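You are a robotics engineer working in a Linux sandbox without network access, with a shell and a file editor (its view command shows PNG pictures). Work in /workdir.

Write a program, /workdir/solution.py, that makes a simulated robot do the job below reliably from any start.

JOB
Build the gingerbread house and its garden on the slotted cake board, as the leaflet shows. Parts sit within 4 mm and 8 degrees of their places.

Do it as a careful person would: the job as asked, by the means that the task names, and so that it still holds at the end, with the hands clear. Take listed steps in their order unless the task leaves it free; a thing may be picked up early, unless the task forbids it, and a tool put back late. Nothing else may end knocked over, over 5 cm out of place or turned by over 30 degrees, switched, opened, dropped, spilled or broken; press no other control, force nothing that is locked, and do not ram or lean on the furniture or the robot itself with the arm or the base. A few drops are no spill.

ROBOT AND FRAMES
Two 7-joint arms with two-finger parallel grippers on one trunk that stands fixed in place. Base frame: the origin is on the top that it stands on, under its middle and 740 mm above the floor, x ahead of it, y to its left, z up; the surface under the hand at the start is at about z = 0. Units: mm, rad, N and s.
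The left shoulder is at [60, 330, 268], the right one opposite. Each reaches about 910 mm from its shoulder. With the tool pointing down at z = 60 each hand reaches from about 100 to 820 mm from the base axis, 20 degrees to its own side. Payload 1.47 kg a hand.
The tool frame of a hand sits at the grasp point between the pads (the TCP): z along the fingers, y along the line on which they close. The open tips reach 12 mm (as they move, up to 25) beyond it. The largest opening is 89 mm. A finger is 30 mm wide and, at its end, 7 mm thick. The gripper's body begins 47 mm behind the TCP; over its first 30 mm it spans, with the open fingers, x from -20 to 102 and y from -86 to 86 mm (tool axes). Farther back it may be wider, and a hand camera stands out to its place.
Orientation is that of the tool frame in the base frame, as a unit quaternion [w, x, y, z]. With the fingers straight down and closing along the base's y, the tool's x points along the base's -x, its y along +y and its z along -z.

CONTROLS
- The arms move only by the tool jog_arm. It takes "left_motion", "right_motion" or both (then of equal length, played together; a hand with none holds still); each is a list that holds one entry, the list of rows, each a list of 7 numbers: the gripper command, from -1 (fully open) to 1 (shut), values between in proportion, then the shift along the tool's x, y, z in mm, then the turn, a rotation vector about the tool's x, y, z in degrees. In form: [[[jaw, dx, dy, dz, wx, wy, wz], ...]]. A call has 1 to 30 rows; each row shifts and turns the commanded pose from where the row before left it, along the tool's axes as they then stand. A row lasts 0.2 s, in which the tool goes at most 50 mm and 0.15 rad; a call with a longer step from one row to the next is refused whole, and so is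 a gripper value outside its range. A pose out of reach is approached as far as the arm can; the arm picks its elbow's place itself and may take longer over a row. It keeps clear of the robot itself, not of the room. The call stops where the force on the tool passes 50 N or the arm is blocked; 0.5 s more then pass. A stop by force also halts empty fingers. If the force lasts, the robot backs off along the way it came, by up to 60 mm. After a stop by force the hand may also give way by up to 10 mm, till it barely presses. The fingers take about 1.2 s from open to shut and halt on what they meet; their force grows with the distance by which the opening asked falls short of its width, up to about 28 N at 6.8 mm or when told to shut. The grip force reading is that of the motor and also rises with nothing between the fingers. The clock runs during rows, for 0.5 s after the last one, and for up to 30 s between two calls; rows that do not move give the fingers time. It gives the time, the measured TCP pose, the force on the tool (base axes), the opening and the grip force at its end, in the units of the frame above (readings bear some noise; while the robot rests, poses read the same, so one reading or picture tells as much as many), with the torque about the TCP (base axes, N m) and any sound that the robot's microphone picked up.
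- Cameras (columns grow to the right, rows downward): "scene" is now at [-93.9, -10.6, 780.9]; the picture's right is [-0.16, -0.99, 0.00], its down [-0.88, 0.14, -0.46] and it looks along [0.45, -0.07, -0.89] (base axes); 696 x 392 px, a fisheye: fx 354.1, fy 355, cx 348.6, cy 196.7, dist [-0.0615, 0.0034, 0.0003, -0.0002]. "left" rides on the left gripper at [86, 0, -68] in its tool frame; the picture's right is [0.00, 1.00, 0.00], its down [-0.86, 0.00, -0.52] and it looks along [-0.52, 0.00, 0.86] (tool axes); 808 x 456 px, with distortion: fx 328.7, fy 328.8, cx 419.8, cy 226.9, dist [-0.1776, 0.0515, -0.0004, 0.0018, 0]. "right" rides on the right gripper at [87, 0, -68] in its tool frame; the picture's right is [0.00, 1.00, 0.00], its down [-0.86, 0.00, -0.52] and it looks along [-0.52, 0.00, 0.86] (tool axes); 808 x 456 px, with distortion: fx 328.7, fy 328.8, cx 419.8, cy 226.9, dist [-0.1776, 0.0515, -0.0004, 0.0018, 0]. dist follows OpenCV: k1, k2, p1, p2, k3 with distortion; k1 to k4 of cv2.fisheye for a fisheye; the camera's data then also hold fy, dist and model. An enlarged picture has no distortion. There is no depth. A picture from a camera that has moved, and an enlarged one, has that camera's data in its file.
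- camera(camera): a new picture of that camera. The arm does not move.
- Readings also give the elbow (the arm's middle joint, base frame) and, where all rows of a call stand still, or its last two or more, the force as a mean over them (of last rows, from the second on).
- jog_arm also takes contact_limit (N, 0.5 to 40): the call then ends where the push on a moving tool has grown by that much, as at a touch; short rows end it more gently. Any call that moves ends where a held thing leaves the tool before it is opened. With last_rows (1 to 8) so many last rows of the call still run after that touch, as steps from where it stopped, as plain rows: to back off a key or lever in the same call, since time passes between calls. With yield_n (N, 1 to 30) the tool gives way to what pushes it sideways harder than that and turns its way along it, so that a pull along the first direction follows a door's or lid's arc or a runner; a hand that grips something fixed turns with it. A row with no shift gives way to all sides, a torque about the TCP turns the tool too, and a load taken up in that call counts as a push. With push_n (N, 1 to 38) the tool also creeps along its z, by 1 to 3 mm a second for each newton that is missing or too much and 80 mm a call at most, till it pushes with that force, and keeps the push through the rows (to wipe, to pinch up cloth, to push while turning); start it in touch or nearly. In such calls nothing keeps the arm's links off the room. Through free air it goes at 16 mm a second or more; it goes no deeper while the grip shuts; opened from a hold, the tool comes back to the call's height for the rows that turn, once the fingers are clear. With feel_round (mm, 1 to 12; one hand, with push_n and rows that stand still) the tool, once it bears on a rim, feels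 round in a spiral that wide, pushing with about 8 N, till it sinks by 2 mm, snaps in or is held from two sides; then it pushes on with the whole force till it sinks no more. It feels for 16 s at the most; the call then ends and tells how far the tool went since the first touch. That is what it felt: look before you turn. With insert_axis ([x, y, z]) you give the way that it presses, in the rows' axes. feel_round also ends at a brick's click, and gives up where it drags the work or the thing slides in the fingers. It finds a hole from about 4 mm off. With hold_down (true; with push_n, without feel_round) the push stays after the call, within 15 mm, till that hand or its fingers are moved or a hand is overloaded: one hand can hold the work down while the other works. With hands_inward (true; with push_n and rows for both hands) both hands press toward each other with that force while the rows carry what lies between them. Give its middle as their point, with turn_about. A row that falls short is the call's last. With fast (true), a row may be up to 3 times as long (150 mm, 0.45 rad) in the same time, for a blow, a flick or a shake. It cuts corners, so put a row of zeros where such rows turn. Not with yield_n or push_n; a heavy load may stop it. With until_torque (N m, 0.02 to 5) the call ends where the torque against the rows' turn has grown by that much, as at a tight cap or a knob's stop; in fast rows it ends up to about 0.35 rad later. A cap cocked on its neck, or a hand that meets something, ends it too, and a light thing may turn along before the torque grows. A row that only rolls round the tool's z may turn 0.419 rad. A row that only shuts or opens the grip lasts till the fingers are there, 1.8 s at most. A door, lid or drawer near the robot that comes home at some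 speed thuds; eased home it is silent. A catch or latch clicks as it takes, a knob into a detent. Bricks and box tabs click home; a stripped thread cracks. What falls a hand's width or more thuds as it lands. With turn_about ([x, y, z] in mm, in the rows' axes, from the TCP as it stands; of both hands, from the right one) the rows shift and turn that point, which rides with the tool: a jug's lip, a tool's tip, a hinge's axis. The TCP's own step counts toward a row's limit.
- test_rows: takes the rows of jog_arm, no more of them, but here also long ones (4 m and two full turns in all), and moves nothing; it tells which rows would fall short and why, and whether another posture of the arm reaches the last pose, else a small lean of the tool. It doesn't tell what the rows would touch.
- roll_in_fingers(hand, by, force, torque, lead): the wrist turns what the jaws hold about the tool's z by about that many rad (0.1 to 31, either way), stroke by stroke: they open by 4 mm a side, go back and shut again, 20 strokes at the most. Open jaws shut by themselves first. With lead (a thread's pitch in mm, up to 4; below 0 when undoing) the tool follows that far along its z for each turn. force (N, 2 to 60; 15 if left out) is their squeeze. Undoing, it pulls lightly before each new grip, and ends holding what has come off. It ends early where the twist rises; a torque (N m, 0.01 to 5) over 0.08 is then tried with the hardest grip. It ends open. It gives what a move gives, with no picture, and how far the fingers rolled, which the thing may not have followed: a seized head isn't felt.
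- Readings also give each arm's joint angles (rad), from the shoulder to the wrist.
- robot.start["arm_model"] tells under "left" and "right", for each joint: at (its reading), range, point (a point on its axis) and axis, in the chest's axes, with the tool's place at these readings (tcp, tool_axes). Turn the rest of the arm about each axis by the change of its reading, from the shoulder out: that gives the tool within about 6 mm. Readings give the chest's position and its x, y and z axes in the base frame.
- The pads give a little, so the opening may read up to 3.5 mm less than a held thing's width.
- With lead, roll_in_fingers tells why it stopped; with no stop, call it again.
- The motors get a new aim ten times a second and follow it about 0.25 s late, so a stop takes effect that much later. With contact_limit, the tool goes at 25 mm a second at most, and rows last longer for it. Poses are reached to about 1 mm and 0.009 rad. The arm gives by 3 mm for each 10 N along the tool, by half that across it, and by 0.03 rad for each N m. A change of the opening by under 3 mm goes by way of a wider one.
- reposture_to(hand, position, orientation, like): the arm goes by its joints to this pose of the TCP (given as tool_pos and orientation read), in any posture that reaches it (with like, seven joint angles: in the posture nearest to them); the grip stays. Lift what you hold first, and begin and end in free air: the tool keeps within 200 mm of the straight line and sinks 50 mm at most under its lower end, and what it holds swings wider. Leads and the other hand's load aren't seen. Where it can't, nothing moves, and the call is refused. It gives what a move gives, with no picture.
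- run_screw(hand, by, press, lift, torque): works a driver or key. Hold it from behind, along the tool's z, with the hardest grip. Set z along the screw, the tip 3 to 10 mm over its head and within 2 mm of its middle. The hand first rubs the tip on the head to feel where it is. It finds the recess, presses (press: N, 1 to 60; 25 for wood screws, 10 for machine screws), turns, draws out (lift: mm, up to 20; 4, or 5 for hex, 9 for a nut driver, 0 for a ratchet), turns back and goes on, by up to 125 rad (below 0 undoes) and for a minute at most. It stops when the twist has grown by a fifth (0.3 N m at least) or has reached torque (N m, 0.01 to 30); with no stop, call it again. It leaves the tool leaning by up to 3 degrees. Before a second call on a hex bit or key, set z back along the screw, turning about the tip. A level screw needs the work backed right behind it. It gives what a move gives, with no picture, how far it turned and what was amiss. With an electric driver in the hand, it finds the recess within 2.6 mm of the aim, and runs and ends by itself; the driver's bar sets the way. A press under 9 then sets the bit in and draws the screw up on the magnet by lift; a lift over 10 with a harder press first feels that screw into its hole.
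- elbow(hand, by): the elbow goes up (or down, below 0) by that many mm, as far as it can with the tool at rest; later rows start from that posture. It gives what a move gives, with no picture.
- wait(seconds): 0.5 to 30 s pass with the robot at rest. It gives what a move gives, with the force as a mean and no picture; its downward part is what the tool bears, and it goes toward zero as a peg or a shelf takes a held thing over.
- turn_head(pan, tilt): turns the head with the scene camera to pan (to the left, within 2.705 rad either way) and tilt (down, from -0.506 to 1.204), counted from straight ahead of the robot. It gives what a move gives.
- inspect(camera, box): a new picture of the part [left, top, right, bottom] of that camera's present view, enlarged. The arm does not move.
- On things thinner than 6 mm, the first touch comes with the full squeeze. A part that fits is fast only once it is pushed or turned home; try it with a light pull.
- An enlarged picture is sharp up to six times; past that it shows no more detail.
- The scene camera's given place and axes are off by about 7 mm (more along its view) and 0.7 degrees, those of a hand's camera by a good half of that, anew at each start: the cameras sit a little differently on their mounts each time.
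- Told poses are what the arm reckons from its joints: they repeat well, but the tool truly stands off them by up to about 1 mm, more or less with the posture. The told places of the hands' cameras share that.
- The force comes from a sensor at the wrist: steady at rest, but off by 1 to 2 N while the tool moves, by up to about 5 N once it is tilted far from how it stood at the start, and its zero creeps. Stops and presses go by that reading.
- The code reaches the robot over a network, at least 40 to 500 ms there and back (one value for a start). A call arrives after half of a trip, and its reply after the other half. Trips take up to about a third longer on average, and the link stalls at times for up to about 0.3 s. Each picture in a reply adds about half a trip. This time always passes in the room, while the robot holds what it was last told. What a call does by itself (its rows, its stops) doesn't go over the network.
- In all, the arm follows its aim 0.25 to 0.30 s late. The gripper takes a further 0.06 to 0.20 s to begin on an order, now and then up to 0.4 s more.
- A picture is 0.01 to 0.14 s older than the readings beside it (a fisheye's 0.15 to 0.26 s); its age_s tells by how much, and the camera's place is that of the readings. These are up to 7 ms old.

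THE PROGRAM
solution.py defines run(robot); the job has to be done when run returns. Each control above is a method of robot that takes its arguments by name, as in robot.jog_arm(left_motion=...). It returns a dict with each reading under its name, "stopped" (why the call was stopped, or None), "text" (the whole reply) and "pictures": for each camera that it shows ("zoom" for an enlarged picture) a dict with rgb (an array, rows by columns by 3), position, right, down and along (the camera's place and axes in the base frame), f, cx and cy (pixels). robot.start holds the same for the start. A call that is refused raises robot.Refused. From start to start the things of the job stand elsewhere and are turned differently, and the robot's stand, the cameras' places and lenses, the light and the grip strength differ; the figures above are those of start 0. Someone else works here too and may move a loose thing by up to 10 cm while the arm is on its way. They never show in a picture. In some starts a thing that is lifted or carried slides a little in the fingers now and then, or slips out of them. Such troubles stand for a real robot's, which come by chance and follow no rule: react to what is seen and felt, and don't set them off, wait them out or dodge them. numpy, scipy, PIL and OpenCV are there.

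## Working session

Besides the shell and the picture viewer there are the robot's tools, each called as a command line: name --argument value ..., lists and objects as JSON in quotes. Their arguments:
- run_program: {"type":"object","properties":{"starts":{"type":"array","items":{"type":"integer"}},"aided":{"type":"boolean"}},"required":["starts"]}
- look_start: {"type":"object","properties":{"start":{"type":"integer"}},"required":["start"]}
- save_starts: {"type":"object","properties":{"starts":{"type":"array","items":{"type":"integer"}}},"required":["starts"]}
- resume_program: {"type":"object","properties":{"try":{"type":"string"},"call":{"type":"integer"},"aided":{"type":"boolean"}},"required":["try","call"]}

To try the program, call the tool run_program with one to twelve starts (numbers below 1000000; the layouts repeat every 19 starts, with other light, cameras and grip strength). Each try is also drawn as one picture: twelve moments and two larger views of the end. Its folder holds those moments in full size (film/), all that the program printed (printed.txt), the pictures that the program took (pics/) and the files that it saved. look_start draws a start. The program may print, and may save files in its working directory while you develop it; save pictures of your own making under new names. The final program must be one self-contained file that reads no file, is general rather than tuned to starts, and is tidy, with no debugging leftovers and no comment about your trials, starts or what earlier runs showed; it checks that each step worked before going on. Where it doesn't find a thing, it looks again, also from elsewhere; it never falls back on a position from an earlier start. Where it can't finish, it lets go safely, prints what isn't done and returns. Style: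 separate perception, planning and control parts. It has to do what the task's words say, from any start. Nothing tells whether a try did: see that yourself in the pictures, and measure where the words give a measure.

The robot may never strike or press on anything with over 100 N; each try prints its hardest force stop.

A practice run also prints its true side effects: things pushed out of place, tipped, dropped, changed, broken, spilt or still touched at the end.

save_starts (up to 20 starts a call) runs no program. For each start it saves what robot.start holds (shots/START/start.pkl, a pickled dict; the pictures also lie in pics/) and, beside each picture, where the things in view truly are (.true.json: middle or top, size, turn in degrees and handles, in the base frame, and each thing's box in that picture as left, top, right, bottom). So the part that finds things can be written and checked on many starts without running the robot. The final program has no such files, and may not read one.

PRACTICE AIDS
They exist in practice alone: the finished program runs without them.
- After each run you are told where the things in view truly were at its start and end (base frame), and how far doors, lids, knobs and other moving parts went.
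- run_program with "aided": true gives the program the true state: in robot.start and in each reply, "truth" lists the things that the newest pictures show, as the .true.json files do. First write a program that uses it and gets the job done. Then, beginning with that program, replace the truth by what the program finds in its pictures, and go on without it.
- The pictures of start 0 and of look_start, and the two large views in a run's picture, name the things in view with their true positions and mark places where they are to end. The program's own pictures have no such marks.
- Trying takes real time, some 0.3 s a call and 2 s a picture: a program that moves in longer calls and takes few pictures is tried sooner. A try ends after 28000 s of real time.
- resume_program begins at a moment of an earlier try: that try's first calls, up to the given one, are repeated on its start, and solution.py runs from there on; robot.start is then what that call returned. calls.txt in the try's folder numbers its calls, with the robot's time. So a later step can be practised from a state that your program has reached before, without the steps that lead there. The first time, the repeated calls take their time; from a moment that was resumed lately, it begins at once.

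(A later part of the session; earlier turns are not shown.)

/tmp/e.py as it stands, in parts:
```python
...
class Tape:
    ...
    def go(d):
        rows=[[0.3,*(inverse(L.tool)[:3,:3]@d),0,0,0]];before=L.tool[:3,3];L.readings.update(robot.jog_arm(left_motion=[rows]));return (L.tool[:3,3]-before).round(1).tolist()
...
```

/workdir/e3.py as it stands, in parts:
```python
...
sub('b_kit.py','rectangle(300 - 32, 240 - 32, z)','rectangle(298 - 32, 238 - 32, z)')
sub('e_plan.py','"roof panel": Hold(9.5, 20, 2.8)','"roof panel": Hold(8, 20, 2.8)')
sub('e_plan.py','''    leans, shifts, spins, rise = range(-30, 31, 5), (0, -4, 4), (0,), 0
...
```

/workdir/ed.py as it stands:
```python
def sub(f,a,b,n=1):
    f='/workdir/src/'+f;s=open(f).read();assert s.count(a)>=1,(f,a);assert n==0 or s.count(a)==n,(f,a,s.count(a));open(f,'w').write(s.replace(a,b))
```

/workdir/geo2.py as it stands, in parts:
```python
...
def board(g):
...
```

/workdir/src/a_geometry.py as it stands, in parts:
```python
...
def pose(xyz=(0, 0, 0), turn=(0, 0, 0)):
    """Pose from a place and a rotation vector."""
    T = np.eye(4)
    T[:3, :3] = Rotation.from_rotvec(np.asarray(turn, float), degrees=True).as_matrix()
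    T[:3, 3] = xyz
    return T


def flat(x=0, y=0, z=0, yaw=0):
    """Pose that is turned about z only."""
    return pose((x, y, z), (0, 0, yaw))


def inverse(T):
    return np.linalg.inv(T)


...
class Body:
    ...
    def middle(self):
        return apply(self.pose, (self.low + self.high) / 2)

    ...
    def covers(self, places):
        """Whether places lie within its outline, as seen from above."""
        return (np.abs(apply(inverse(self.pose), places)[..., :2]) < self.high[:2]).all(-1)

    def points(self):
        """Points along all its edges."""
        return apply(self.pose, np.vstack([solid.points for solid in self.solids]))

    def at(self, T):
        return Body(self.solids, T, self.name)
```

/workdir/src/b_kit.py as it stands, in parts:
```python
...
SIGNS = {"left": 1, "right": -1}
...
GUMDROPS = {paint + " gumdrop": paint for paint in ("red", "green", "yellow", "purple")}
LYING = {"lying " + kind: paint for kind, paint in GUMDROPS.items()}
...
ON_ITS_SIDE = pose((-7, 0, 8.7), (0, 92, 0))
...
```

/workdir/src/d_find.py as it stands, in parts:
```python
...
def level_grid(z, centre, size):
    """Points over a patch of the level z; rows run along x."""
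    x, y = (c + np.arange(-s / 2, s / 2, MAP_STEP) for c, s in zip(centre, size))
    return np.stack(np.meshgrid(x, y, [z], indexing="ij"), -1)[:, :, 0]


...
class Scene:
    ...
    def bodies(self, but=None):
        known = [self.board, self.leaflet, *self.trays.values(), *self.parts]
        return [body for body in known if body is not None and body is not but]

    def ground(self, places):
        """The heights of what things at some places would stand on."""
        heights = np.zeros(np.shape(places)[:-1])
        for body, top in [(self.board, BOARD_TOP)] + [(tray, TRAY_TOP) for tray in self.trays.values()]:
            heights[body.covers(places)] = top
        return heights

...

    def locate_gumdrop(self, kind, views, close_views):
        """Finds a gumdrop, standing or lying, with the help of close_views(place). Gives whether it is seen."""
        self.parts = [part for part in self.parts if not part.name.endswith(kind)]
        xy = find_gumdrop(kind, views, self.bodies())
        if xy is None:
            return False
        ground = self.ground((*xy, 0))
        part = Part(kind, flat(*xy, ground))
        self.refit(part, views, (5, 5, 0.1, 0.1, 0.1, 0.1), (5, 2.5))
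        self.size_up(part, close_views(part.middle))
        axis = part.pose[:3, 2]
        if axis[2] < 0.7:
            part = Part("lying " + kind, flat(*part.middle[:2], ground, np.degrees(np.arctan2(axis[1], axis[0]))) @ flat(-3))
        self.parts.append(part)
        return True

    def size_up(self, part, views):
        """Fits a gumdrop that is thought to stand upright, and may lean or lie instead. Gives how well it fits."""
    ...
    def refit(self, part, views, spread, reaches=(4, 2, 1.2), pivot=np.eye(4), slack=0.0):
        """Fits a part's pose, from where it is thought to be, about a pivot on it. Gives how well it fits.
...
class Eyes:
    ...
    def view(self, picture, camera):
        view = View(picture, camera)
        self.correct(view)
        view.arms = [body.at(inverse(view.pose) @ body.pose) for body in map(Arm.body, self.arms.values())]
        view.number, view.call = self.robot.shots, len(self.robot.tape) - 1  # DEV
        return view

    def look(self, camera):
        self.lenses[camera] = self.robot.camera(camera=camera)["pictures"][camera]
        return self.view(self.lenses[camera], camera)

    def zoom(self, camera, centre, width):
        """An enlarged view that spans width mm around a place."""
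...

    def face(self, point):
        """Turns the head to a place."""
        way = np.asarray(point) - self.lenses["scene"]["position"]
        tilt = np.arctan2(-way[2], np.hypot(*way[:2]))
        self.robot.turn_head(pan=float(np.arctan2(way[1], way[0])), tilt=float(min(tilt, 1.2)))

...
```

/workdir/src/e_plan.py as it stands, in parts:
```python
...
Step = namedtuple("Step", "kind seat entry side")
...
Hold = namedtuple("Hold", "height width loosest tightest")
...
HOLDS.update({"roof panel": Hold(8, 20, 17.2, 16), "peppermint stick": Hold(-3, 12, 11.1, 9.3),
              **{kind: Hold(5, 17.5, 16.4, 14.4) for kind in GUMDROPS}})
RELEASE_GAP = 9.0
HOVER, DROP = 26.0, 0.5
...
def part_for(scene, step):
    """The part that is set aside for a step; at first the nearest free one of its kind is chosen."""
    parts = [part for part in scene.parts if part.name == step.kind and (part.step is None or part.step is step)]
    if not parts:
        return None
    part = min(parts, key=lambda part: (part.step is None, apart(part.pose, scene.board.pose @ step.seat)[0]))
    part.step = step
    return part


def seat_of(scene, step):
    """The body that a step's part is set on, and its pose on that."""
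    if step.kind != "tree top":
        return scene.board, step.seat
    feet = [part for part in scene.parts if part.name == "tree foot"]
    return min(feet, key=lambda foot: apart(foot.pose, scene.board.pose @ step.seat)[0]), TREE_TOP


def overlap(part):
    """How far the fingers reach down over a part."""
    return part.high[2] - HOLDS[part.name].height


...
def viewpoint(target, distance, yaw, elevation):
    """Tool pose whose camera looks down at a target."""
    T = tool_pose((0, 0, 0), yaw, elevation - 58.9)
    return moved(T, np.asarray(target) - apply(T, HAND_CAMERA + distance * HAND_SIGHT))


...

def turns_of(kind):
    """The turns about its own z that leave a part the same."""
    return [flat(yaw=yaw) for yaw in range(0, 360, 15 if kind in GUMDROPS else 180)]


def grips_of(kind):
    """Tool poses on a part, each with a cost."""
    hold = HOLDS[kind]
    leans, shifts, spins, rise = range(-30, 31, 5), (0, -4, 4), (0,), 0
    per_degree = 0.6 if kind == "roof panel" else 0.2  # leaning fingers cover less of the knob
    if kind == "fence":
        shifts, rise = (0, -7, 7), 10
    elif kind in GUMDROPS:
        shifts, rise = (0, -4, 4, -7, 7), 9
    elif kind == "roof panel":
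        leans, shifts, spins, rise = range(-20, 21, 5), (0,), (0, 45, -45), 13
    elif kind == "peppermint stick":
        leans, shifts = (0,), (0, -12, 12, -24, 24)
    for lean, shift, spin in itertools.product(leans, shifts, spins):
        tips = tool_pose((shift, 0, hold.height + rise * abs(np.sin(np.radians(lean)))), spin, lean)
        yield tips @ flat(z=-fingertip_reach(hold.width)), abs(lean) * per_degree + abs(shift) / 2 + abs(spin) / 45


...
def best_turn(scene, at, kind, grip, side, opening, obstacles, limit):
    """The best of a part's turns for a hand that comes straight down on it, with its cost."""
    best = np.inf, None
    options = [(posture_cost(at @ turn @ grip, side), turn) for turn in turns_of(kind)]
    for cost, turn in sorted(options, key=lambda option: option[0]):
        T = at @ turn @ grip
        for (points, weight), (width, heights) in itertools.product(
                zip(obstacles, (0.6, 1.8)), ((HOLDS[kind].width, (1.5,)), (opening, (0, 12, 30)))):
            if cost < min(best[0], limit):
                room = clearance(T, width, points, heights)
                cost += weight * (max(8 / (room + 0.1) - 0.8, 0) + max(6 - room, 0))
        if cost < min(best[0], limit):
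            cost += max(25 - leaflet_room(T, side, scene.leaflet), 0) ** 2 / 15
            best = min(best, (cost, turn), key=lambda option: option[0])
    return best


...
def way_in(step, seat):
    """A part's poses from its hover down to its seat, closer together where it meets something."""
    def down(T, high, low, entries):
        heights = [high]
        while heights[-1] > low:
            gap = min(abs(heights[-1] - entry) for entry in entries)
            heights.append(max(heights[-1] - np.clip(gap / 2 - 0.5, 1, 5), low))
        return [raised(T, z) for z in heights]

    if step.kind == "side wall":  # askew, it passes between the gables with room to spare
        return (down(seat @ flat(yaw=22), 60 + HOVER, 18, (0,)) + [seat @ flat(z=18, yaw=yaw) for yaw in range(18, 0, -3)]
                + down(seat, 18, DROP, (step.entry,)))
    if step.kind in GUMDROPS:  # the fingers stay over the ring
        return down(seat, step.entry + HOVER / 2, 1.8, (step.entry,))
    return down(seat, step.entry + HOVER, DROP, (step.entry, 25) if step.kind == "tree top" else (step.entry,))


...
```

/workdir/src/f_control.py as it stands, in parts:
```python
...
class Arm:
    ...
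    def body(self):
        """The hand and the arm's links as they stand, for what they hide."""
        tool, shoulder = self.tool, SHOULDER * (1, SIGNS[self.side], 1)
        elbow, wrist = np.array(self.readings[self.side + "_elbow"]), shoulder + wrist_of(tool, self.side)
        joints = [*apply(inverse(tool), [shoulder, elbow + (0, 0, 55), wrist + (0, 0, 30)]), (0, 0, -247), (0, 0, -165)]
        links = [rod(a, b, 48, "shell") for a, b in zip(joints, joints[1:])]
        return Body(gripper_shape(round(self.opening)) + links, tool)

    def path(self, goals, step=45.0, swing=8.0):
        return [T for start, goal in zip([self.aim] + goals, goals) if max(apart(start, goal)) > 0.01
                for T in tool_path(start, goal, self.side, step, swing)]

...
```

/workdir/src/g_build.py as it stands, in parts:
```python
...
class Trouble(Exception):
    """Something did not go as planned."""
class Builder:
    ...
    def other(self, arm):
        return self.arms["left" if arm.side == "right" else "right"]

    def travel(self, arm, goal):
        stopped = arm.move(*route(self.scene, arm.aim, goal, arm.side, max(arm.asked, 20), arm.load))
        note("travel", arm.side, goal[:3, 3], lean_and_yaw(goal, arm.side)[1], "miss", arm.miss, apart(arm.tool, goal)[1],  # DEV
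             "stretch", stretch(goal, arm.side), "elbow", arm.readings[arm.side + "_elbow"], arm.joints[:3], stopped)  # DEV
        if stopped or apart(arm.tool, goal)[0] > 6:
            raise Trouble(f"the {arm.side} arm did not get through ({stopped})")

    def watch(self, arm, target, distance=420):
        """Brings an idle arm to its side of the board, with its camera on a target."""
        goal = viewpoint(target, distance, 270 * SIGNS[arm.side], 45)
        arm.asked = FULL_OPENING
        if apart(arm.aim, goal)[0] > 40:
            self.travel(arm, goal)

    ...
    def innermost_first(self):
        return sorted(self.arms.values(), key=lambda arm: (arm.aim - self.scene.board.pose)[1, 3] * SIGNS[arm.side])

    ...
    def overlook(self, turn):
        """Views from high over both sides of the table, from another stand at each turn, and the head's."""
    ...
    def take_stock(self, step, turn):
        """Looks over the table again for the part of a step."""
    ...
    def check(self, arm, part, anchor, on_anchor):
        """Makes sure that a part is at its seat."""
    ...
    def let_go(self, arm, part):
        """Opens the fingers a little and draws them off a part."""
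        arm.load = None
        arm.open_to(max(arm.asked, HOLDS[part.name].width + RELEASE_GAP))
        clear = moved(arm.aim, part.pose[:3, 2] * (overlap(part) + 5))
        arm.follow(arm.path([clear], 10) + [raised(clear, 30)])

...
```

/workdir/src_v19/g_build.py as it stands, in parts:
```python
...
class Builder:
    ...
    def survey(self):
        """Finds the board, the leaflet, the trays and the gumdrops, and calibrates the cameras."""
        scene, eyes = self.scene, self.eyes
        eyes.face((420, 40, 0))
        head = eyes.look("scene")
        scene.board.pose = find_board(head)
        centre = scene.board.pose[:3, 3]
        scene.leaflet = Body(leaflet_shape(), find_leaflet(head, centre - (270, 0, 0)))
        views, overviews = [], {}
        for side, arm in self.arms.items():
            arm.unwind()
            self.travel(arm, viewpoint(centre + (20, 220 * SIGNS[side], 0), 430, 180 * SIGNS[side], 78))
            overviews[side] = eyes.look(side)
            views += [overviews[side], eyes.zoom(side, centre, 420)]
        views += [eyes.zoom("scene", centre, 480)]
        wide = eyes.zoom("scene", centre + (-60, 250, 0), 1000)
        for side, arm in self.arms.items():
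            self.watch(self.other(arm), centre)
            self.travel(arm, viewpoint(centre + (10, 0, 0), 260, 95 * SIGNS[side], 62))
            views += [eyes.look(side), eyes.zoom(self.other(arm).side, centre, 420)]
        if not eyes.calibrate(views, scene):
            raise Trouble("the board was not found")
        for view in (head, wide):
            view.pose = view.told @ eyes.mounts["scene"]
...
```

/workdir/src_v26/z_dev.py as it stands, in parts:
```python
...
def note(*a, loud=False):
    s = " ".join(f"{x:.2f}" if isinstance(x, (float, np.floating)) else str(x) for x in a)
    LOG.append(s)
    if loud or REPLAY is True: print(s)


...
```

```bash
cd /workdir && cat src/g_build.py; cat src/z_dev.py; cat build.py
```

```text
# ============================================================================
# Control: the work, step by step
# ============================================================================

TOUCH, FIRM = 3.0, 7.0  # contact limits: on the way to a seat, and inside its slot
SEATED = 3.7  # a part that is no higher than this over its seat drops home when it is let go
NUDGES = (0, 0, 0.7, -0.7, 1.2, -1.2)  # across the slot, try after try
ATTEMPTS = 5
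AROUND = [(0, 0)] + [point[:2] for point in circle(7, 0, 6)]  # where a close look searches for a part
GLANCES = ((420, 40, 0), (500, 200, 0), (500, -150, 0))  # where the head looks for the board
STANDS = ((20, 220), (20, 220), (-50, 300), (50, 170))  # where the hands look down, from the board's middle


class Trouble(Exception):
    """Something did not go as planned."""


class Builder:
    def __init__(self, robot):
        readings = dict(robot.start)
        self.arms = {side: Arm(robot, side, readings) for side in SIGNS}
        self.eyes = Eyes(robot, self.arms)
        self.scene = Scene()

    # ---- getting about ----

    def other(self, arm):
        return self.arms["left" if arm.side == "right" else "right"]

    def travel(self, arm, goal):
        stopped = arm.move(*route(self.scene, arm.aim, goal, arm.side, max(arm.asked, 20), arm.load))
        note("travel", arm.side, goal[:3, 3], lean_and_yaw(goal, arm.side)[1], "miss", arm.miss, apart(arm.tool, goal)[1],  # DEV
             "stretch", stretch(goal, arm.side), "elbow", arm.readings[arm.side + "_elbow"], arm.joints[:3], stopped)  # DEV
        if stopped or apart(arm.tool, goal)[0] > 6:
            raise Trouble(f"the {arm.side} arm did not get through ({stopped})")

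    def watch(self, arm, target, distance=420):
        """Brings an idle arm to its side of the board, with its camera on a target."""
        goal = viewpoint(target, distance, 270 * SIGNS[arm.side], 45)
        arm.asked = FULL_OPENING
        if apart(arm.aim, goal)[0] > 40:
            self.travel(arm, goal)

    def make_room(self, arm, part, seat):
        """Has the other arm watch a seat from beyond all the places that this one has to pass."""
        farthest = min((T[1, 3] for T in (arm.aim, part.pose, seat)), key=lambda y: y * SIGNS[arm.side])
        self.watch(self.other(arm), (seat[0, 3], farthest, 50), 560 if part.name == "roof panel" else 420)

    def innermost_first(self):
        return sorted(self.arms.values(), key=lambda arm: (arm.aim - self.scene.board.pose)[1, 3] * SIGNS[arm.side])

    # ---- looking ----

    def overlook(self, turn):
        """Views from high over both sides of the table, from another stand at each turn, and the head's."""
        centre, (x, y) = self.scene.board.pose[:3, 3], STANDS[turn % len(STANDS)]
        for arm in self.innermost_first():
            arm.asked = FULL_OPENING
            self.travel(arm, viewpoint(centre + (x, y * SIGNS[arm.side], 0), 430, 180 * SIGNS[arm.side], 78))
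        views = {side: self.eyes.look(side) for side in SIGNS}
        return {**views, "scene": self.eyes.zoom("scene", centre + (-60, 250, 0), 1000)}

    def find_table_top(self):
        """Finds the board and the leaflet roughly, with the head."""
        for ahead in GLANCES:
            self.eyes.face(ahead)
            head = self.eyes.look("scene")
            board = find_board(head)
            if board is not None:
                self.scene.board.pose = board
                self.scene.locate_leaflet(head)
                return head
            for arm in self.innermost_first():
                self.watch(arm, ahead[:1] + (0, 50), 520)
        raise Trouble("the board was not found")

    def survey(self, turn):
        """Finds the things on the table and calibrates the cameras."""
        scene, eyes = self.scene, self.eyes
        head = self.find_table_top()
        centre = scene.board.pose[:3, 3]
        for arm in self.arms.values():
            arm.unwind()
        overviews = self.overlook(turn)
        views = [overviews[side] for side in SIGNS] + [eyes.zoom(camera, centre, 440) for camera in overviews]
        for side, arm in self.arms.items():
            self.watch(self.other(arm), centre)
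            self.travel(arm, viewpoint(centre + (10, 0, 0), 260, 95 * SIGNS[side], 62))
            views += [eyes.look(side), eyes.zoom(self.other(arm).side, centre, 420)]
        if not eyes.calibrate(views, scene):
            raise Trouble("the board was not seen well")
        for view in (head, overviews["scene"]):
            eyes.correct(view)
        scene.locate_leaflet(head)
        for side in SIGNS:
            scene.locate_tray(side, [overviews[side], overviews["scene"]])
        for kind in GUMDROPS:
            scene.locate_gumdrop(kind, list(overviews.values()))
        checkpoint(self, "survey", [*overviews.values(), head] + views)  # DEV
        if len(scene.trays) < len(SIGNS):
            raise Trouble("a tray was not found")
        if scene.leaflet is None and turn == 0:
            raise Trouble("the leaflet was not found")

    def take_stock(self, step, turn):
        """Looks over the table again for the part of a step."""
        scene, part = self.scene, part_for(self.scene, step)
        overviews = self.overlook(turn)
        views = list(overviews.values())
        if not scene.locate_board(views):
            raise Trouble("the board was not found")
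        for side in SIGNS:
            scene.locate_tray(side, [overviews[side], overviews["scene"]])
        if step.kind in GUMDROPS:
            found = scene.locate_gumdrop(step.kind, views)
            checkpoint(self, "stock " + step.kind, views)  # DEV
        else:
            side = "left" if part.middle[1] > scene.board.middle[1] else "right"
            views = [self.eyes.zoom(camera, part.middle, 520) for camera in (side, "scene")]
            before = part.pose  # DEV
            found = scene.locate_part(part, views)
            report(self, "stock", part, before, views)  # DEV
        if not found:
            raise Trouble("it was not found")

    def spot(self, arm, part, shifts, spread, least):
        """Fits a part that is about to be taken in the hand's own view, starting from some shifts of it."""
        views = [self.eyes.look(arm.side)]
        before = part.pose
        quality = self.scene.best_fit(part, views, [before @ flat(*shift) for shift in shifts], spread)
        report(self, "pre", part, before, views)  # DEV
        if quality < least:
            part.pose = before
            raise Trouble("it is not where it was")

    def look_round(self, arm, part):
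        """Views of a part from three sides, set right by the board, and the tool's pose as they have it."""
        views = [self.eyes.look(arm.side)]
        views += [self.eyes.zoom(camera, part.middle, 340) for camera in ("scene", self.other(arm).side)]
        on_camera = inverse(views[0].pose) @ arm.tool
        fits = self.scene.register(views)
        if fits < SEEN and self.scene.board.covers(part.middle):
            self.scene.locate_board([self.eyes.look("scene"), self.eyes.look(self.other(arm).side)])
        note("fits", fits, "drift", twist_of(inverse(arm.tool) @ views[0].pose @ on_camera), "w", arm.opening, arm.squeeze)  # DEV
        return views, views[0].pose @ on_camera

    def measure(self, arm):
        """Finds the held part, which may have slid down in the fingers. Gives its pose on the tool as that is told."""
        part = arm.load
        views, tool = self.look_round(arm, part)
        held = tool @ arm.in_hand
        spread = (1, 0.8, 4, 0.6, 5, 5 if part.name == "roof panel" else 0.6)
        guesses = [held @ flat(z=-slide) for slide in (0, 9, 18)]
        quality = self.scene.best_fit(part, views, guesses, spread, (6, 3, 1.5, 1.2), inverse(arm.in_hand) @ flat(z=12))
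        report(self, "held", part, held, views)  # DEV
        if quality < SEEN or not arm.holds:
            raise Trouble("it was not seen in the hand")
        arm.in_hand = inverse(tool) @ part.pose
        return inverse(arm.tool) @ part.pose

    def check(self, arm, part, anchor, on_anchor):
        """Makes sure that a part is at its seat."""
        part.pose = anchor.pose @ on_anchor
        views, _ = self.look_round(arm, part)
        part.pose = seat = anchor.pose @ on_anchor
        spread = (0.5, 0.5, 1.5, 12, 12, 0.1) if part.name in GUMDROPS else (2, 2, 2, 2, 2, 3)
        quality = self.scene.refit(part, views, spread, (4, 2, 1.2, 1.2))
        report(self, "placed", part, seat, views)  # DEV
        if quality < SEEN or np.linalg.norm(part.middle - part.at(seat).middle) > 3.3 or apart(part.pose, seat)[1] > 5.2:
            raise Trouble("it does not sit in its place")

    # ---- handling ----

    def approach(self, part, step, seat):
        """Plans a step, brings the hand over the part and looks at it from there."""
        spread = (3, 3, 0.3, 0.1, 0.1, 0.1) if step.kind in GUMDROPS else (2, 2, 0.3, 1, 0.3, 2)
        for _ in range(3):
            plan = plan_step(self.scene, part, step, seat)
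            if plan is None:
                raise Trouble("it is out of reach")
            note("plan", plan.side, "grip", twist_of(plan.grip @ POINTING_DOWN), "open", plan.opening, "cost", plan.cost)  # DEV
            arm = self.arms[plan.side]
            part.pose = expected = part.pose @ plan.pick_turn
            self.make_room(arm, part, seat)
            if arm.wound:
                self.watch(arm, self.scene.board.middle)
                arm.straighten()
            arm.asked = plan.opening
            self.travel(arm, part.pose @ flat(z=overlap(part) + 35) @ plan.grip)
            self.make_room(arm, part, seat)
            self.spot(arm, part, AROUND, spread, 0.45)
            if apart(expected, part.pose)[0] < 3.5:
                break
        return plan

    def pick(self, arm, part, plan, least):
        """Takes the part and lifts it a little."""
        goal = part.pose @ plan.grip
        arm.move(part.pose @ flat(z=overlap(part) + 8) @ plan.grip)
        stopped = arm.move(goal, step=5, contact_limit=TOUCH)
        note("down", stopped and "STOPPED", arm.tool[:3, 3] - goal[:3, 3], arm.force)  # DEV
        if stopped and apart(arm.tool, goal)[0] > 3:
            raise Trouble("the fingers met something")
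        self.spot(arm, part, AROUND[:1], (1.5, 1.5, 0.3, 0.1, 0.1, 0.1), least)
        arm.centre_on(part.pose @ plan.grip)
        if not arm.grip(HOLDS[part.name]):
            raise Trouble("the fingers closed on nothing")
        x, _, z = (plan.grip @ inverse(arm.tool) @ part.pose)[:3, 3]
        arm.load, arm.in_hand = part, inverse(plan.grip) @ flat(x, 0, z)
        if arm.move(moved(arm.aim, 12 * part.pose[:3, 2]), step=4) or not arm.holds:
            raise Trouble("it did not come along")

    def hover(self, arm, step, anchor, on_anchor):
        """Brings the held part over a seat on another body and measures it there."""
        for _ in range(3):
            seat = anchor.pose @ on_anchor
            goal = way_in(step, seat)[0] @ inverse(arm.in_hand)
            if max(apart(arm.aim, goal)) > 8:
                self.travel(arm, goal)
            on_tool = self.measure(arm)
            if apart(seat, anchor.pose @ on_anchor)[0] < 8:
                return on_tool
        raise Trouble("its seat does not keep still")

    def lower(self, arm, step, anchor, on_anchor):
        """Lowers the held part into a seat on another body; where it sticks, it is drawn out for another try."""
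        part = arm.load
        for nudge in NUDGES:
            on_tool = self.hover(arm, step, anchor, on_anchor)
            seat = anchor.pose @ on_anchor
            way = [T @ inverse(on_tool) for T in way_in(step, seat @ flat(y=nudge))]
            stopped = arm.follow(arm.path(way[:1], 4, 3) + way[1:], contact_limit=TOUCH)
            note("lower", stopped and "STOPPED", arm.tool[:3, 3] - way[-1][:3, 3], arm.force, "w", arm.opening)  # DEV
            if arm.holds and 3 < (arm.tool @ on_tool - seat)[2, 3] < step.entry - 1:
                stopped = arm.move(raised(arm.aim, way[-1][2, 3] - arm.aim[2, 3]), step=1.5, contact_limit=FIRM)
                note("push", stopped and "STOPPED", arm.tool[:3, 3] - way[-1][:3, 3], arm.force, "w", arm.opening)  # DEV
            if not arm.holds:
                raise Trouble("it slipped out")
            if (arm.tool @ on_tool - seat)[2, 3] < SEATED:
                self.measure(arm)
                if (part.box() - part.at(seat).box())[:, 2].max() < SEATED + 1.3:
                    return
            arm.follow([T for T in way[::-1] if T[2, 3] > arm.aim[2, 3] - 0.1][::2] + way[:1])
        raise Trouble("it does not go into its seat")

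    def put_back(self, arm, step, home):
        """Returns the held part to where it stood, or at least sets it down."""
        try:
            self.lower(arm, step, arm.load.at(home), np.eye(4))
        except Trouble:
            if arm.holds:
                arm.move(raised(arm.aim, -arm.load.box()[:, 2].min()), step=5, contact_limit=TOUCH)

    def let_go(self, arm, part):
        """Opens the fingers a little and draws them off a part."""
        arm.load = None
        arm.open_to(max(arm.asked, HOLDS[part.name].width + RELEASE_GAP))
        clear = moved(arm.aim, part.pose[:3, 2] * (overlap(part) + 5))
        arm.follow(arm.path([clear], 10) + [raised(clear, 30)])

    def build(self, step, turn):
        """One attempt at a step. All but the first begin with a new look over the table."""
        if turn or part_for(self.scene, step) is None:
            self.take_stock(step, turn)
        part = part_for(self.scene, step)
        anchor, on_anchor = seat_of(self.scene, step)
        plan = self.approach(part, step, anchor.pose @ on_anchor)
        arm, home, on_anchor = self.arms[plan.side], part.pose, on_anchor @ plan.seat_turn
        try:
            self.pick(arm, part, plan, SEEN if turn else 0.45)
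            if step.kind == "roof panel":  # it is carried level, so that it would land with its knob up
                seat = anchor.pose @ on_anchor
                self.travel(arm, flat(*seat[:3, 3] + (0, 0, 65), yaw_of(seat)) @ plan.grip)
            self.lower(arm, step, anchor, on_anchor)
        except Trouble:
            checkpoint(self, "trouble%d" % STEPS_DONE(self), [self.eyes.look(c) for c in ("left", "right", "scene")])  # DEV
            if arm.holds:
                self.put_back(arm, step, home)
            raise
        finally:
            self.let_go(arm, part)
        self.check(arm, part, anchor, on_anchor)

    def stand_clear(self):
        for arm in self.innermost_first():
            with contextlib.suppress(Trouble):
                self.watch(arm, self.scene.board.middle, 520)


def persist(action, *arguments):
    """Repeats an action, which is told the number of its turn, till it goes through."""
    for turn in range(ATTEMPTS - 1):
        try:  # DEV
            return action(*arguments, turn)  # DEV
        except Trouble as trouble:  # DEV
            note("RETRY", trouble, loud=True)  # DEV
            continue  # DEV
        with contextlib.suppress(Trouble):
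            return action(*arguments, turn)
    return action(*arguments, ATTEMPTS - 1)


def run(robot):
    builder = Builder(robot)
    to_do = list(STEPS)
    try:
        persist(builder.survey)
        while to_do:
            note("=====", to_do[0].kind, builder.arms["left"].readings["time"])  # DEV
            persist(builder.build, to_do[0])
            to_do.pop(0)
        print("The house and its garden are built.")
    except Trouble as trouble:
        print(f"Stopped at the {to_do[0].kind}: {trouble}. Not done: {', '.join(step.kind for step in to_do)}.")
    builder.stand_clear()


# ---- development only ----
import pickle, time as _time, traceback, os, glob, json
np.set_printoptions(precision=2, suppress=True, linewidth=250)
LOG = []
TAPE = None
REPLAY = None


def note(*a, loud=False):
    s = " ".join(f"{x:.2f}" if isinstance(x, (float, np.floating)) else str(x) for x in a)
    LOG.append(s)
    if loud or REPLAY is True: print(s)


def STEPS_DONE(b): return sum(p.step is not None for p in b.scene.parts)


def slim(v):
    return dict(number=v.number, camera=v.camera, pose=v.pose.copy(), call=v.call)


SNAPS = []


def checkpoint(b, tag, views):
    sc = b.scene
    SNAPS.append(dict(tag=tag, line=len(LOG), calls=len(TAPE.tape), board=sc.board.pose.copy(), leaflet=sc.leaflet.pose.copy(), trays={k: t.pose.copy() for k, t in sc.trays.items()},
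                      parts=[(p.name, p.pose.copy()) for p in sc.parts], views=[slim(v) for v in views], casts=dict(b.eyes.casts)))


def report(b, tag, part, before, views):
    t = ""
    same = [x for x in TAPE.truth.values() for x in x if x["name"].endswith(part.name)]
    if same:
        x = min(same, key=lambda x: np.linalg.norm(np.array(x["centre"]) - part.middle))
        t = f"truth-est {np.round(np.array(x['centre']) - part.middle, 1)} yaw {wrap(x['yaw'] - yaw_of(part.pose), 90):.1f} tilt {x['tilt']}"
    note(f"{tag}#{len(SNAPS)}", twist_of(inverse(before) @ part.pose), "agree", [(round(float(agreement([e])), 2), e.expected) for e in b.scene.last], t)
    checkpoint(b, tag + " " + part.name, views)


class Tape:
    def __init__(s, robot, old=None, upto=0):
        s.robot, s.tape, s.shots, s.truth, s.old, s.upto = robot, [], 0, {}, old, upto
        if old:
            s.oldtape = pickle.load(open(old + "/tape.pkl", "rb"))["tape"]
            s.files = [f for f in sorted(glob.glob(old + "/pics/*.png"), key=lambda f: int(os.path.basename(f).split("_")[0])) if "/000_" not in f]
            s.start = s.load(s.oldtape[0][2], lambda c: old + f"/pics/000_{c}.png")
            s.Refused = getattr(robot, "Refused", ValueError)
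        else:
            s.start, s.Refused = robot.start, robot.Refused
        s.keep("start", {}, s.start)

    def load(s, r, file):
        return dict(r, pictures={c: dict(p, rgb=cv2.imread(file(c))[:, :, ::-1].copy()) for c, p in r.get("pictures", {}).items()})

    def keep(s, name, kw, r):
        s.tape.append((name, kw, dict({k: v for k, v in r.items() if k != "pictures"}, pictures={c: {k: v for k, v in p.items() if k != "rgb"} for c, p in r.get("pictures", {}).items()})))
        if r.get("pictures") and r.get("truth") is not None:
            s.truth = {k: v for k, v in s.truth.items() if k > len(s.tape) - 3}
            s.truth[len(s.tape)] = r["truth"]
        for l in r.get("text", "").split("\n"):
            if "heard" in l: note("HEARD", l, "call", len(s.tape) - 1)

    def __getattr__(s, name):
        def call(**kw):
            if s.old and len(s.tape) <= s.upto:
                if len(s.tape) >= len(s.oldtape): raise SystemExit("tape ended")
                n, _, r = s.oldtape[len(s.tape)]
                if n != name: raise SystemExit(f"tape differs at {len(s.tape)}: {n} vs {name}")
                r = s.load(r, lambda c: s.files[s.shots])
            else:
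                r = getattr(s.robot, name)(**kw)
            s.shots += len(r.get("pictures", {}))
            s.keep(name, kw, r)
            return r
        return call


_run = run


def run(robot, old=None, upto=0):
    global TAPE
    TAPE = Tape(robot, old or RESUME[0], upto or RESUME[1])
    t = _time.process_time()
    try:
        _run(TAPE)
    except Exception:
        note(traceback.format_exc()[-900:], loud=True)
    finally:
        note("cpu", _time.process_time() - t, "calls", len(TAPE.tape), "shots", TAPE.shots)
        if robot is not None:
            open("log.txt", "w").write("\n".join(LOG) + "\n")
            pickle.dump(dict(tape=TAPE.tape, snaps=SNAPS), open("tape.pkl", "wb"))


RESUME = (None, 0)
import glob,sys
final='final' in sys.argv
out=''
for f in sorted(glob.glob('/workdir/src/*.py')):
    if final and 'z_dev' in f: continue
    out+=''.join(l for l in open(f) if not(final and l.rstrip().endswith('# DEV')))
for a in sys.argv[1:]:
    if '=' in a: out+=a+'\n'
open('/workdir/solution.py','w').write(out)
compile(out,'solution','exec')
```

```bash
cd /workdir && cat ed.py && cat > /tmp/e1.py <<'EOF'
import sys; sys.path.insert(0,'/workdir')
from ed import sub
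sub('e_plan.py', '''              **{kind: Hold(5, 17.5, 16.4, 14.4) for kind in GUMDROPS}})
''', '''              **{kind: Hold(9 if kind in LYING else 5, 17.5, 16.4, 14.4) for kind in {**GUMDROPS, **LYING}}})
# A lying gumdrop that is let go like this, on the rim of its base, drops upright.
TIPPED_UP = flat(7.8) @ pose(turn=(0, 28, 0)) @ flat(-7.8) @ inverse(ON_ITS_SIDE)
''')
sub('e_plan.py', '''part.name == step.kind and (part.step is None or part.step is step)]''', '''part.name.endswith(step.kind) and (part.step is None or part.step is step)]''')
sub('e_plan.py', '''def overlap(part):''', '''def tipping_step(scene, part):
    """A step that stands a lying gumdrop up at the nearest place with room around it."""
    others = scene.bodies(part)
    places = level_grid(0, part.middle[:2], (300, 300)).reshape(-1, 3)
    places = places[~np.any([body.covers(places) for body in others if body.name or body is scene.leaflet], 0)]
    room = cKDTree(np.vstack([body.points()[:, :2] for body in others])).query(places[:, :2])[0]
    place = places[np.argmin(np.linalg.norm(places - part.middle, axis=1) + 20 * np.maximum(32 - room, 0))]
    seat = flat(*place[:2], scene.ground(place)) @ TIPPED_UP
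    return Step(part.name, inverse(scene.board.pose) @ seat, 2, part.step.side)


def overlap(part):''')
sub('e_plan.py', '''def turns_of(kind):
    """The turns about its own z that leave a part the same."""
    return [flat(yaw=yaw) for yaw in range(0, 360, 15 if kind in GUMDROPS else 180)]
''', '''def turns_of(kind, at):
    """The turns of a part at a pose that make no difference."""
    if kind in LYING:
        return [inverse(TIPPED_UP) @ flat(yaw=yaw) @ TIPPED_UP for yaw in range(0, 360, 360 if at[2, 2] > 0.9 else 15)]
    return [flat(yaw=yaw) for yaw in range(0, 360, 15 if kind in GUMDROPS else 180)]
''')
sub('e_plan.py', '''for turn in turns_of(kind)]''', '''for turn in turns_of(kind, at)]''')
sub('e_plan.py', '''    for lean, shift, spin in itertools.product(leans, shifts, spins):
''', '''    # The wrist leans toward the dome of a lying gumdrop, and as far the other way once that is tipped up.
    for lean, shift, spin in [(30, 0, 0), (-30, 0, 180)] if kind in LYING else itertools.product(leans, shifts, spins):
''')
sub('e_plan.py', '''        return down(seat, step.entry + HOVER / 2, 1.8, (step.entry,))''', '''        return down(seat, step.entry + 2 * HOVER, 1.8, (step.entry,))''')

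sub('g_build.py', '''        farthest = min((T[1, 3] for T in (arm.aim, part.pose, seat)), key=lambda y: y * SIGNS[arm.side])
''', '''        places = arm.aim, part.pose, seat, self.scene.board.pose @ flat(y=110 * SIGNS[arm.side])
        farthest = min((T[1, 3] for T in places), key=lambda y: y * SIGNS[arm.side])
''')
sub('g_build.py', '''        overviews = self.overlook(turn)
        views = [overviews[side] for side in SIGNS] + [eyes.zoom(camera, centre, 440) for camera in overviews]
        for side, arm in self.arms.items():
            self.watch(self.other(arm), centre)
            self.travel(arm, viewpoint(centre + (10, 0, 0), 260, 95 * SIGNS[side], 62))
            views += [eyes.look(side), eyes.zoom(self.other(arm).side, centre, 420)]
''', '''        views = []
        for arm in self.innermost_first()[::-1]:
            self.watch(self.other(arm), centre)
            self.travel(arm, viewpoint(centre + (10, 0, 0), 260, 95 * SIGNS[arm.side], 62))
            views += [eyes.look(arm.side), eyes.zoom(self.other(arm).side, centre, 420)]
        overviews = self.overlook(turn)
        views += [overviews[side] for side in SIGNS] + eyes.zoom_all(centre, 440)
''')
sub('g_build.py', '''            scene.locate_gumdrop(kind, list(overviews.values()))
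''', '''            scene.locate_gumdrop(kind, list(overviews.values()), eyes.zoom_all)
''')
sub('g_build.py', '''            found = scene.locate_gumdrop(step.kind, views)
''', '''            found = scene.locate_gumdrop(step.kind, views, self.eyes.zoom_all)
''')
sub('d_find.py', '''    def locate_gumdrop(self, kind, views, close_views):
        """Finds a gumdrop, standing or lying, with the help of close_views(place). Gives whether it is seen."""''',
'''    def locate_gumdrop(self, kind, views, close_views):
        """Finds a gumdrop, standing or lying, with the help of close_views(place, width). Gives whether it is seen."""''')
sub('d_find.py', '''        self.size_up(part, close_views(part.middle))
        axis = part.pose[:3, 2]
''', '''        close = close_views(part.middle, 200)  # DEV
        close_views = lambda *a: close  # DEV
        self.size_up(part, close_views(part.middle, 200))
        axis = part.pose[:3, 2]
        note("sized", kind, part.middle, axis, [view.number for view in close])  # DEV
''')
sub('d_find.py', '''    def face(self, point):''', '''    def zoom_all(self, centre, width):
        return [self.zoom(camera, centre, width) for camera in self.lenses]

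    def face(self, point):''')
sub('g_build.py', '''        spread = (0.5, 0.5, 1.5, 12, 12, 0.1) if part.name in GUMDROPS else (2, 2, 2, 2, 2, 3)
        quality = self.scene.refit(part, views, spread, (4, 2, 1.2, 1.2))
''', '''        if part.name in GUMDROPS:
            quality = self.scene.size_up(part, views)
        else:
            quality = self.scene.refit(part, views, (2, 2, 2, 2, 2, 3), (4, 2, 1.2, 1.2))
''')
sub('g_build.py', '''    def build(self, step, turn):
        """One attempt at a step. All but the first begin with a new look over the table."""
        if turn or part_for(self.scene, step) is None:
            self.take_stock(step, turn)
        part = part_for(self.scene, step)
        anchor, on_anchor = seat_of(self.scene, step)
''', '''    def carry(self, part, step, turn):
        """Takes a part to the seat of a step and lets it go. Gives the arm, and the seat as a pose on another body."""
        anchor, on_anchor = seat_of(self.scene, step)
''')
sub('g_build.py', '''            self.let_go(arm, part)
        self.check(arm, part, anchor, on_anchor)
''', '''            self.let_go(arm, part)
        return arm, anchor, on_anchor

    def build(self, step, turn):
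        """One attempt at a step. All but the first begin with a new look over the table."""
        if turn or part_for(self.scene, step) is None:
            self.take_stock(step, turn)
        part = part_for(self.scene, step)
        if part.name in LYING:
            self.carry(part, tipping_step(self.scene, part), turn)
            raise Trouble("it lay on its side")
        self.check(part, *self.carry(part, step, turn))
''')
sub('g_build.py', '''    def check(self, arm, part, anchor, on_anchor):''', '''    def check(self, part, arm, anchor, on_anchor):''')
EOF
python3 /tmp/e1.py && python3 build.py && cat dev.py t2.py
```

```text
def sub(f,a,b,n=1):
    f='/workdir/src/'+f;s=open(f).read();assert s.count(a)>=1,(f,a);assert n==0 or s.count(a)==n,(f,a,s.count(a));open(f,'w').write(s.replace(a,b))
import glob
for f in sorted(glob.glob('/workdir/src/*.py')): exec(compile(open(f).read(),f,'exec'))
import pickle,tools,json,time
np.set_printoptions(precision=2,suppress=True,linewidth=200)
def overlay(view,bodies,name=None,paints=('white','blue','brown','red','sugar','tray','wood'),s=1,crop=None):
    dr=Drawing(view,bodies);im=cv2.resize(view.raw,None,fx=s,fy=s,interpolation=cv2.INTER_CUBIC)
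    for b in bodies:
        for so,P,px,n in dr.outline(b):
            for p in px: cv2.circle(im,tuple(np.rint(((p+.5)*s-.5)*16).astype(int)),12,(255,0,255) if so.paint!='brown' else (0,255,255),-1,cv2.LINE_AA,4)
    if crop is not None: im=im[int(crop[1]*s):int(crop[3]*s),int(crop[0]*s):int(crop[2]*s)]
    if name: tools.save(name,im)
    return im
def sheet(ims,name,W=1600):
    rows=[];cur=[]
    for im in ims:
        if cur and sum(i.shape[1] for i in cur)+im.shape[1]>W: rows.append(cur);cur=[]
        cur.append(im)
    rows.append(cur);out=[]
    for r in rows:
        h=max(i.shape[0] for i in r);out.append(np.hstack([np.pad(i,((0,h-i.shape[0]),(0,0),(0,0))) for i in r]))
    W=max(o.shape[1] for o in out)
    tools.save(name,np.vstack([np.pad(o,((0,0),(0,W-o.shape[1]),(0,0))) for o in out]))
def load_snap(run,k):
    run='runs/'+run if not run.startswith('runs/') else run
    d=pickle.load(open(run+'/tape.pkl','rb'));s=d['snaps'][k]
    files=[f for f in sorted(glob.glob(run+"/pics/*.png"),key=lambda f:int(os.path.basename(f).split("_")[0])) if "/000_" not in f]
    pics=[p for n,kw,r in d['tape'][1:] for p in r['pictures'].values()]
    sc=Scene();sc.board.pose=s['board'];sc.leaflet=Body(leaflet_shape(),s['leaflet']);sc.trays={k:Body(tray_shape(k),T) for k,T in s['trays'].items()}
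    sc.parts=[Part(n,T) for n,T in s['parts']];vs=[]
    for w in s['views']:
        v=View(dict(pics[w['number']-1],rgb=cv2.imread(files[w['number']-1])[:,:,::-1]),w['camera']);v.pose=w['pose'];v.balance(s['casts'][v.camera])
        n=[i for i,(_,_,r) in enumerate(d['tape']) if i for p in r['pictures']][w['number']-1]
        rd={}
        for _,_,r in d['tape'][:n+1]: rd.update({k:x for k,x in r.items() if x is not None})
        v.arms=[b.at(inverse(v.pose)@b.pose) for b in (Arm(None,side,rd).body() for side in SIGNS)];vs.append(v)
    return sc,vs,s['tag']
def show(items,name='s',size=400,span=150):
    ims=[]
    for run,k,*rest in items:
        sc,vs,tag=load_snap(run,k);kind=tag.split(' ',1)[-1];c=[p for p in sc.parts if p.name==kind]
        for v in vs:
            if c:
                tools_=[v.pose@h.pose for h in v.arms];p=min(c,key=lambda p:min(np.linalg.norm(p.middle-T[:3,3]) for T in tools_))
                u=v.project(p.middle);r=min(span/2*v.scale(p.middle),230);s=size/2/r
                im=overlay(v,sc.bodies(),s=s);im=np.pad(im,((size,size),(size,size),(0,0)));x,y=np.clip((u*s).astype(int)+size//2,0,np.array(im.shape[1::-1])-size);im=im[y:y+size,x:x+size].copy()
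            else: im=overlay(v,sc.bodies(),s=800/v.size[0])
            cv2.putText(im,f'{run[4:]} {k} {v.camera}',(4,16),0,.5,(255,255,0),1);ims.append(im)
    sheet(ims,name,1610 if not c else 3*size+5)
from dev import *
import time
def scene_of(s):
    d=pickle.load(open(f'shots/{s}/start.pkl','rb'))
    T={t['name']:t for c in ['scene','left','right'] for t in json.load(open(f'shots/{s}/pics/000_{c}.true.json'))['things']}
    sc=Scene();b=T['slotted cake board'];sc.board.pose=flat(*b['centre'][:2],0,b['yaw']-90)
    v=View(d['pictures']['scene'],'scene');L=find_leaflet(v,sc.board.pose[:3,3]-(270,0,0))
    sc.leaflet=Body(leaflet_shape(),L if L is not None else moved(sc.board.pose,(-290,30,0)))
    for side,n,(x,y) in(('left','door',(10,-50)),('right','door gable',(-80,0))):
        t=T['gingerbread '+n];P=flat(*t['centre'][:2],0,wrap(t['yaw']-90,180))@flat(-x,-y);sc.trays[side]=Body(tray_shape(side),P)
        sc.parts+=[Part(k,P@place_on_tray(k,x,y)) for k,x,y,_ in TRAY_CONTENTS[side]]
    for k in GUMDROPS: sc.locate_gumdrop(k,[v])
    return sc
if __name__=='__main__':
  import sys
  for s in range(int(sys.argv[1]),19,2):
    sc=scene_of(s);o=f'{s} ';t0=time.time()
    for st in STEPS:
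        seat=sc.board.pose@st.seat;w=[p for p in sc.parts if p.name==st.kind and p.step is None]
        if not w: o+=' -';continue
        p=min(w,key=lambda p:apart(p.pose,seat)[0]);pl=plan_step(sc,p,st,seat)
        if pl is None: o+=f' {st.kind}:NONE';continue
        A=p.pose@pl.pick_turn@pl.grip;B=(seat@pl.seat_turn)@pl.grip;y0=lean_and_yaw(A,pl.side)[1];y1=lean_and_yaw(B,pl.side)[1]
        lean=np.degrees(np.arccos(-pl.grip[2,2].round(6)))
        tall=np.vstack([b.points() for b in sc.parts if b is not p]);rs=min(clearance(raised(B,z),HOLDS[st.kind].width+RELEASE_GAP,tall) for z in range(0,40,3));rp=min(clearance(raised(A,z),pl.opening,tall) for z in range(0,40,3))
        p.pose=raised(p.pose@pl.pick_turn,12);W=route(sc,raised(A,12),way_in(st,(seat@pl.seat_turn))[0]@pl.grip,pl.side,20,p)
        P=[T for a,b in zip(W,W[1:]) for T in tool_path(a,b,pl.side)]+[A,B]
        r=max(stretch(T,pl.side) for T in P);lr=min(leaflet_room(T,pl.side,sc.leaflet) for T in P)
        if pl.cost>30 or pl.side!=st.side or r>632 or lr<15 or min(rs,rp)<4.5: o+=f' |{st.kind[:6]} {pl.side[0]} l{lean:.0f} c{pl.cost:.0f} r{r:.0f} L{lr:.0f} s{rs:.1f} p{rp:.1f}'
        p.pose=(seat@pl.seat_turn);p.step=st
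    print(o,f'{time.time()-t0:.0f}s')
```

run_program --starts '[231]' --aided true

```text
start 231: the program ran to its end; ended at 1004 s after 622 calls; force stops 0; side effects: none; picture: runs/039_start231/film.png
truly, at the start (base frame, mm): slotted cake board middle [549.0, -7.0, 12.0], turned 91.0 degrees; gingerbread door gable middle [485.0, -285.0, 56.0], turned 90.0 degrees; gingerbread window gable middle [440.0, -285.0, 56.0], turned 90.0 degrees; gingerbread side wall middle [530.0, -341.0, 34.0], turned 90.0 degrees; gingerbread roof panel middle [631.0, -341.0, 15.0], turned 90.0 degrees; gingerbread tree foot middle [485.0, 255.0, 35.0], turned 90.0 degrees; gingerbread tree top middle [440.0, 255.0, 43.0], turned 90.0 degrees; gingerbread fence middle [530.0, 251.0, 23.0], turned 90.0 degrees; gingerbread side wall middle [530.0, -229.0, 34.0], turned 90.0 degrees; gingerbread roof panel middle [631.0, -229.0, 15.0], turned 90.0 degrees; gingerbread tree foot middle [485.0, 355.0, 35.0], turned 90.0 degrees; gingerbread tree top middle [440.0, 355.0, 43.0], turned 90.0 degrees; gingerbread fence middle [530.0, 359.0, 23.0], turned 90.0 degrees; gingerbread door middle [575.0, 255.0, 28.0], turned 90.0 degrees; gingerbread heart middle [575.0, 355.0, 27.0], turned 90.0 degrees; peppermint stick middle [623.0, 305.0, 17.0], turned 0.0 degrees
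truly, at the end (base frame, mm): slotted cake board middle [549.0, -7.0, 12.0], turned 91.0 degrees; gingerbread door gable middle [546.0, -6.0, 64.0], turned 91.0 degrees; gingerbread window gable middle [452.0, -8.0, 64.0], turned 91.0 degrees; gingerbread side wall middle [497.0, 44.0, 42.0], turned -179.0 degrees; gingerbread roof panel middle [499.0, -47.0, 101.0], turned 91.0 degrees; gingerbread tree foot middle [535.0, -114.0, 43.0], turned 91.0 degrees; gingerbread tree top middle [536.0, -114.0, 63.0], turned -180.0 degrees; gingerbread fence middle [647.0, -100.0, 31.0], turned 91.0 degrees; gingerbread side wall middle [499.0, -59.0, 42.0], turned 1.0 degrees; gingerbread roof panel middle [497.0, 33.0, 101.0], turned 91.0 degrees; gingerbread tree foot middle [567.0, 101.0, 43.0], turned -89.0 degrees; gingerbread tree top middle [568.0, 101.0, 63.0], turned 0.0 degrees; gingerbread fence middle [644.0, 88.0, 31.0], turned -89.0 degrees; gingerbread door middle [575.0, 19.0, 36.0], turned -154.0 degrees; gingerbread heart middle [593.0, -76.0, 35.0], turned -89.0 degrees; peppermint stick middle [498.0, -7.0, 126.0], turned -89.0 degrees
RETRY it is not where it was
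RETRY the fingers met something
RETRY the fingers met something
RETRY the fingers met something
RETRY the fingers met something
Stopped at the purple gumdrop: the fingers met something. Not done: purple gumdrop.
```

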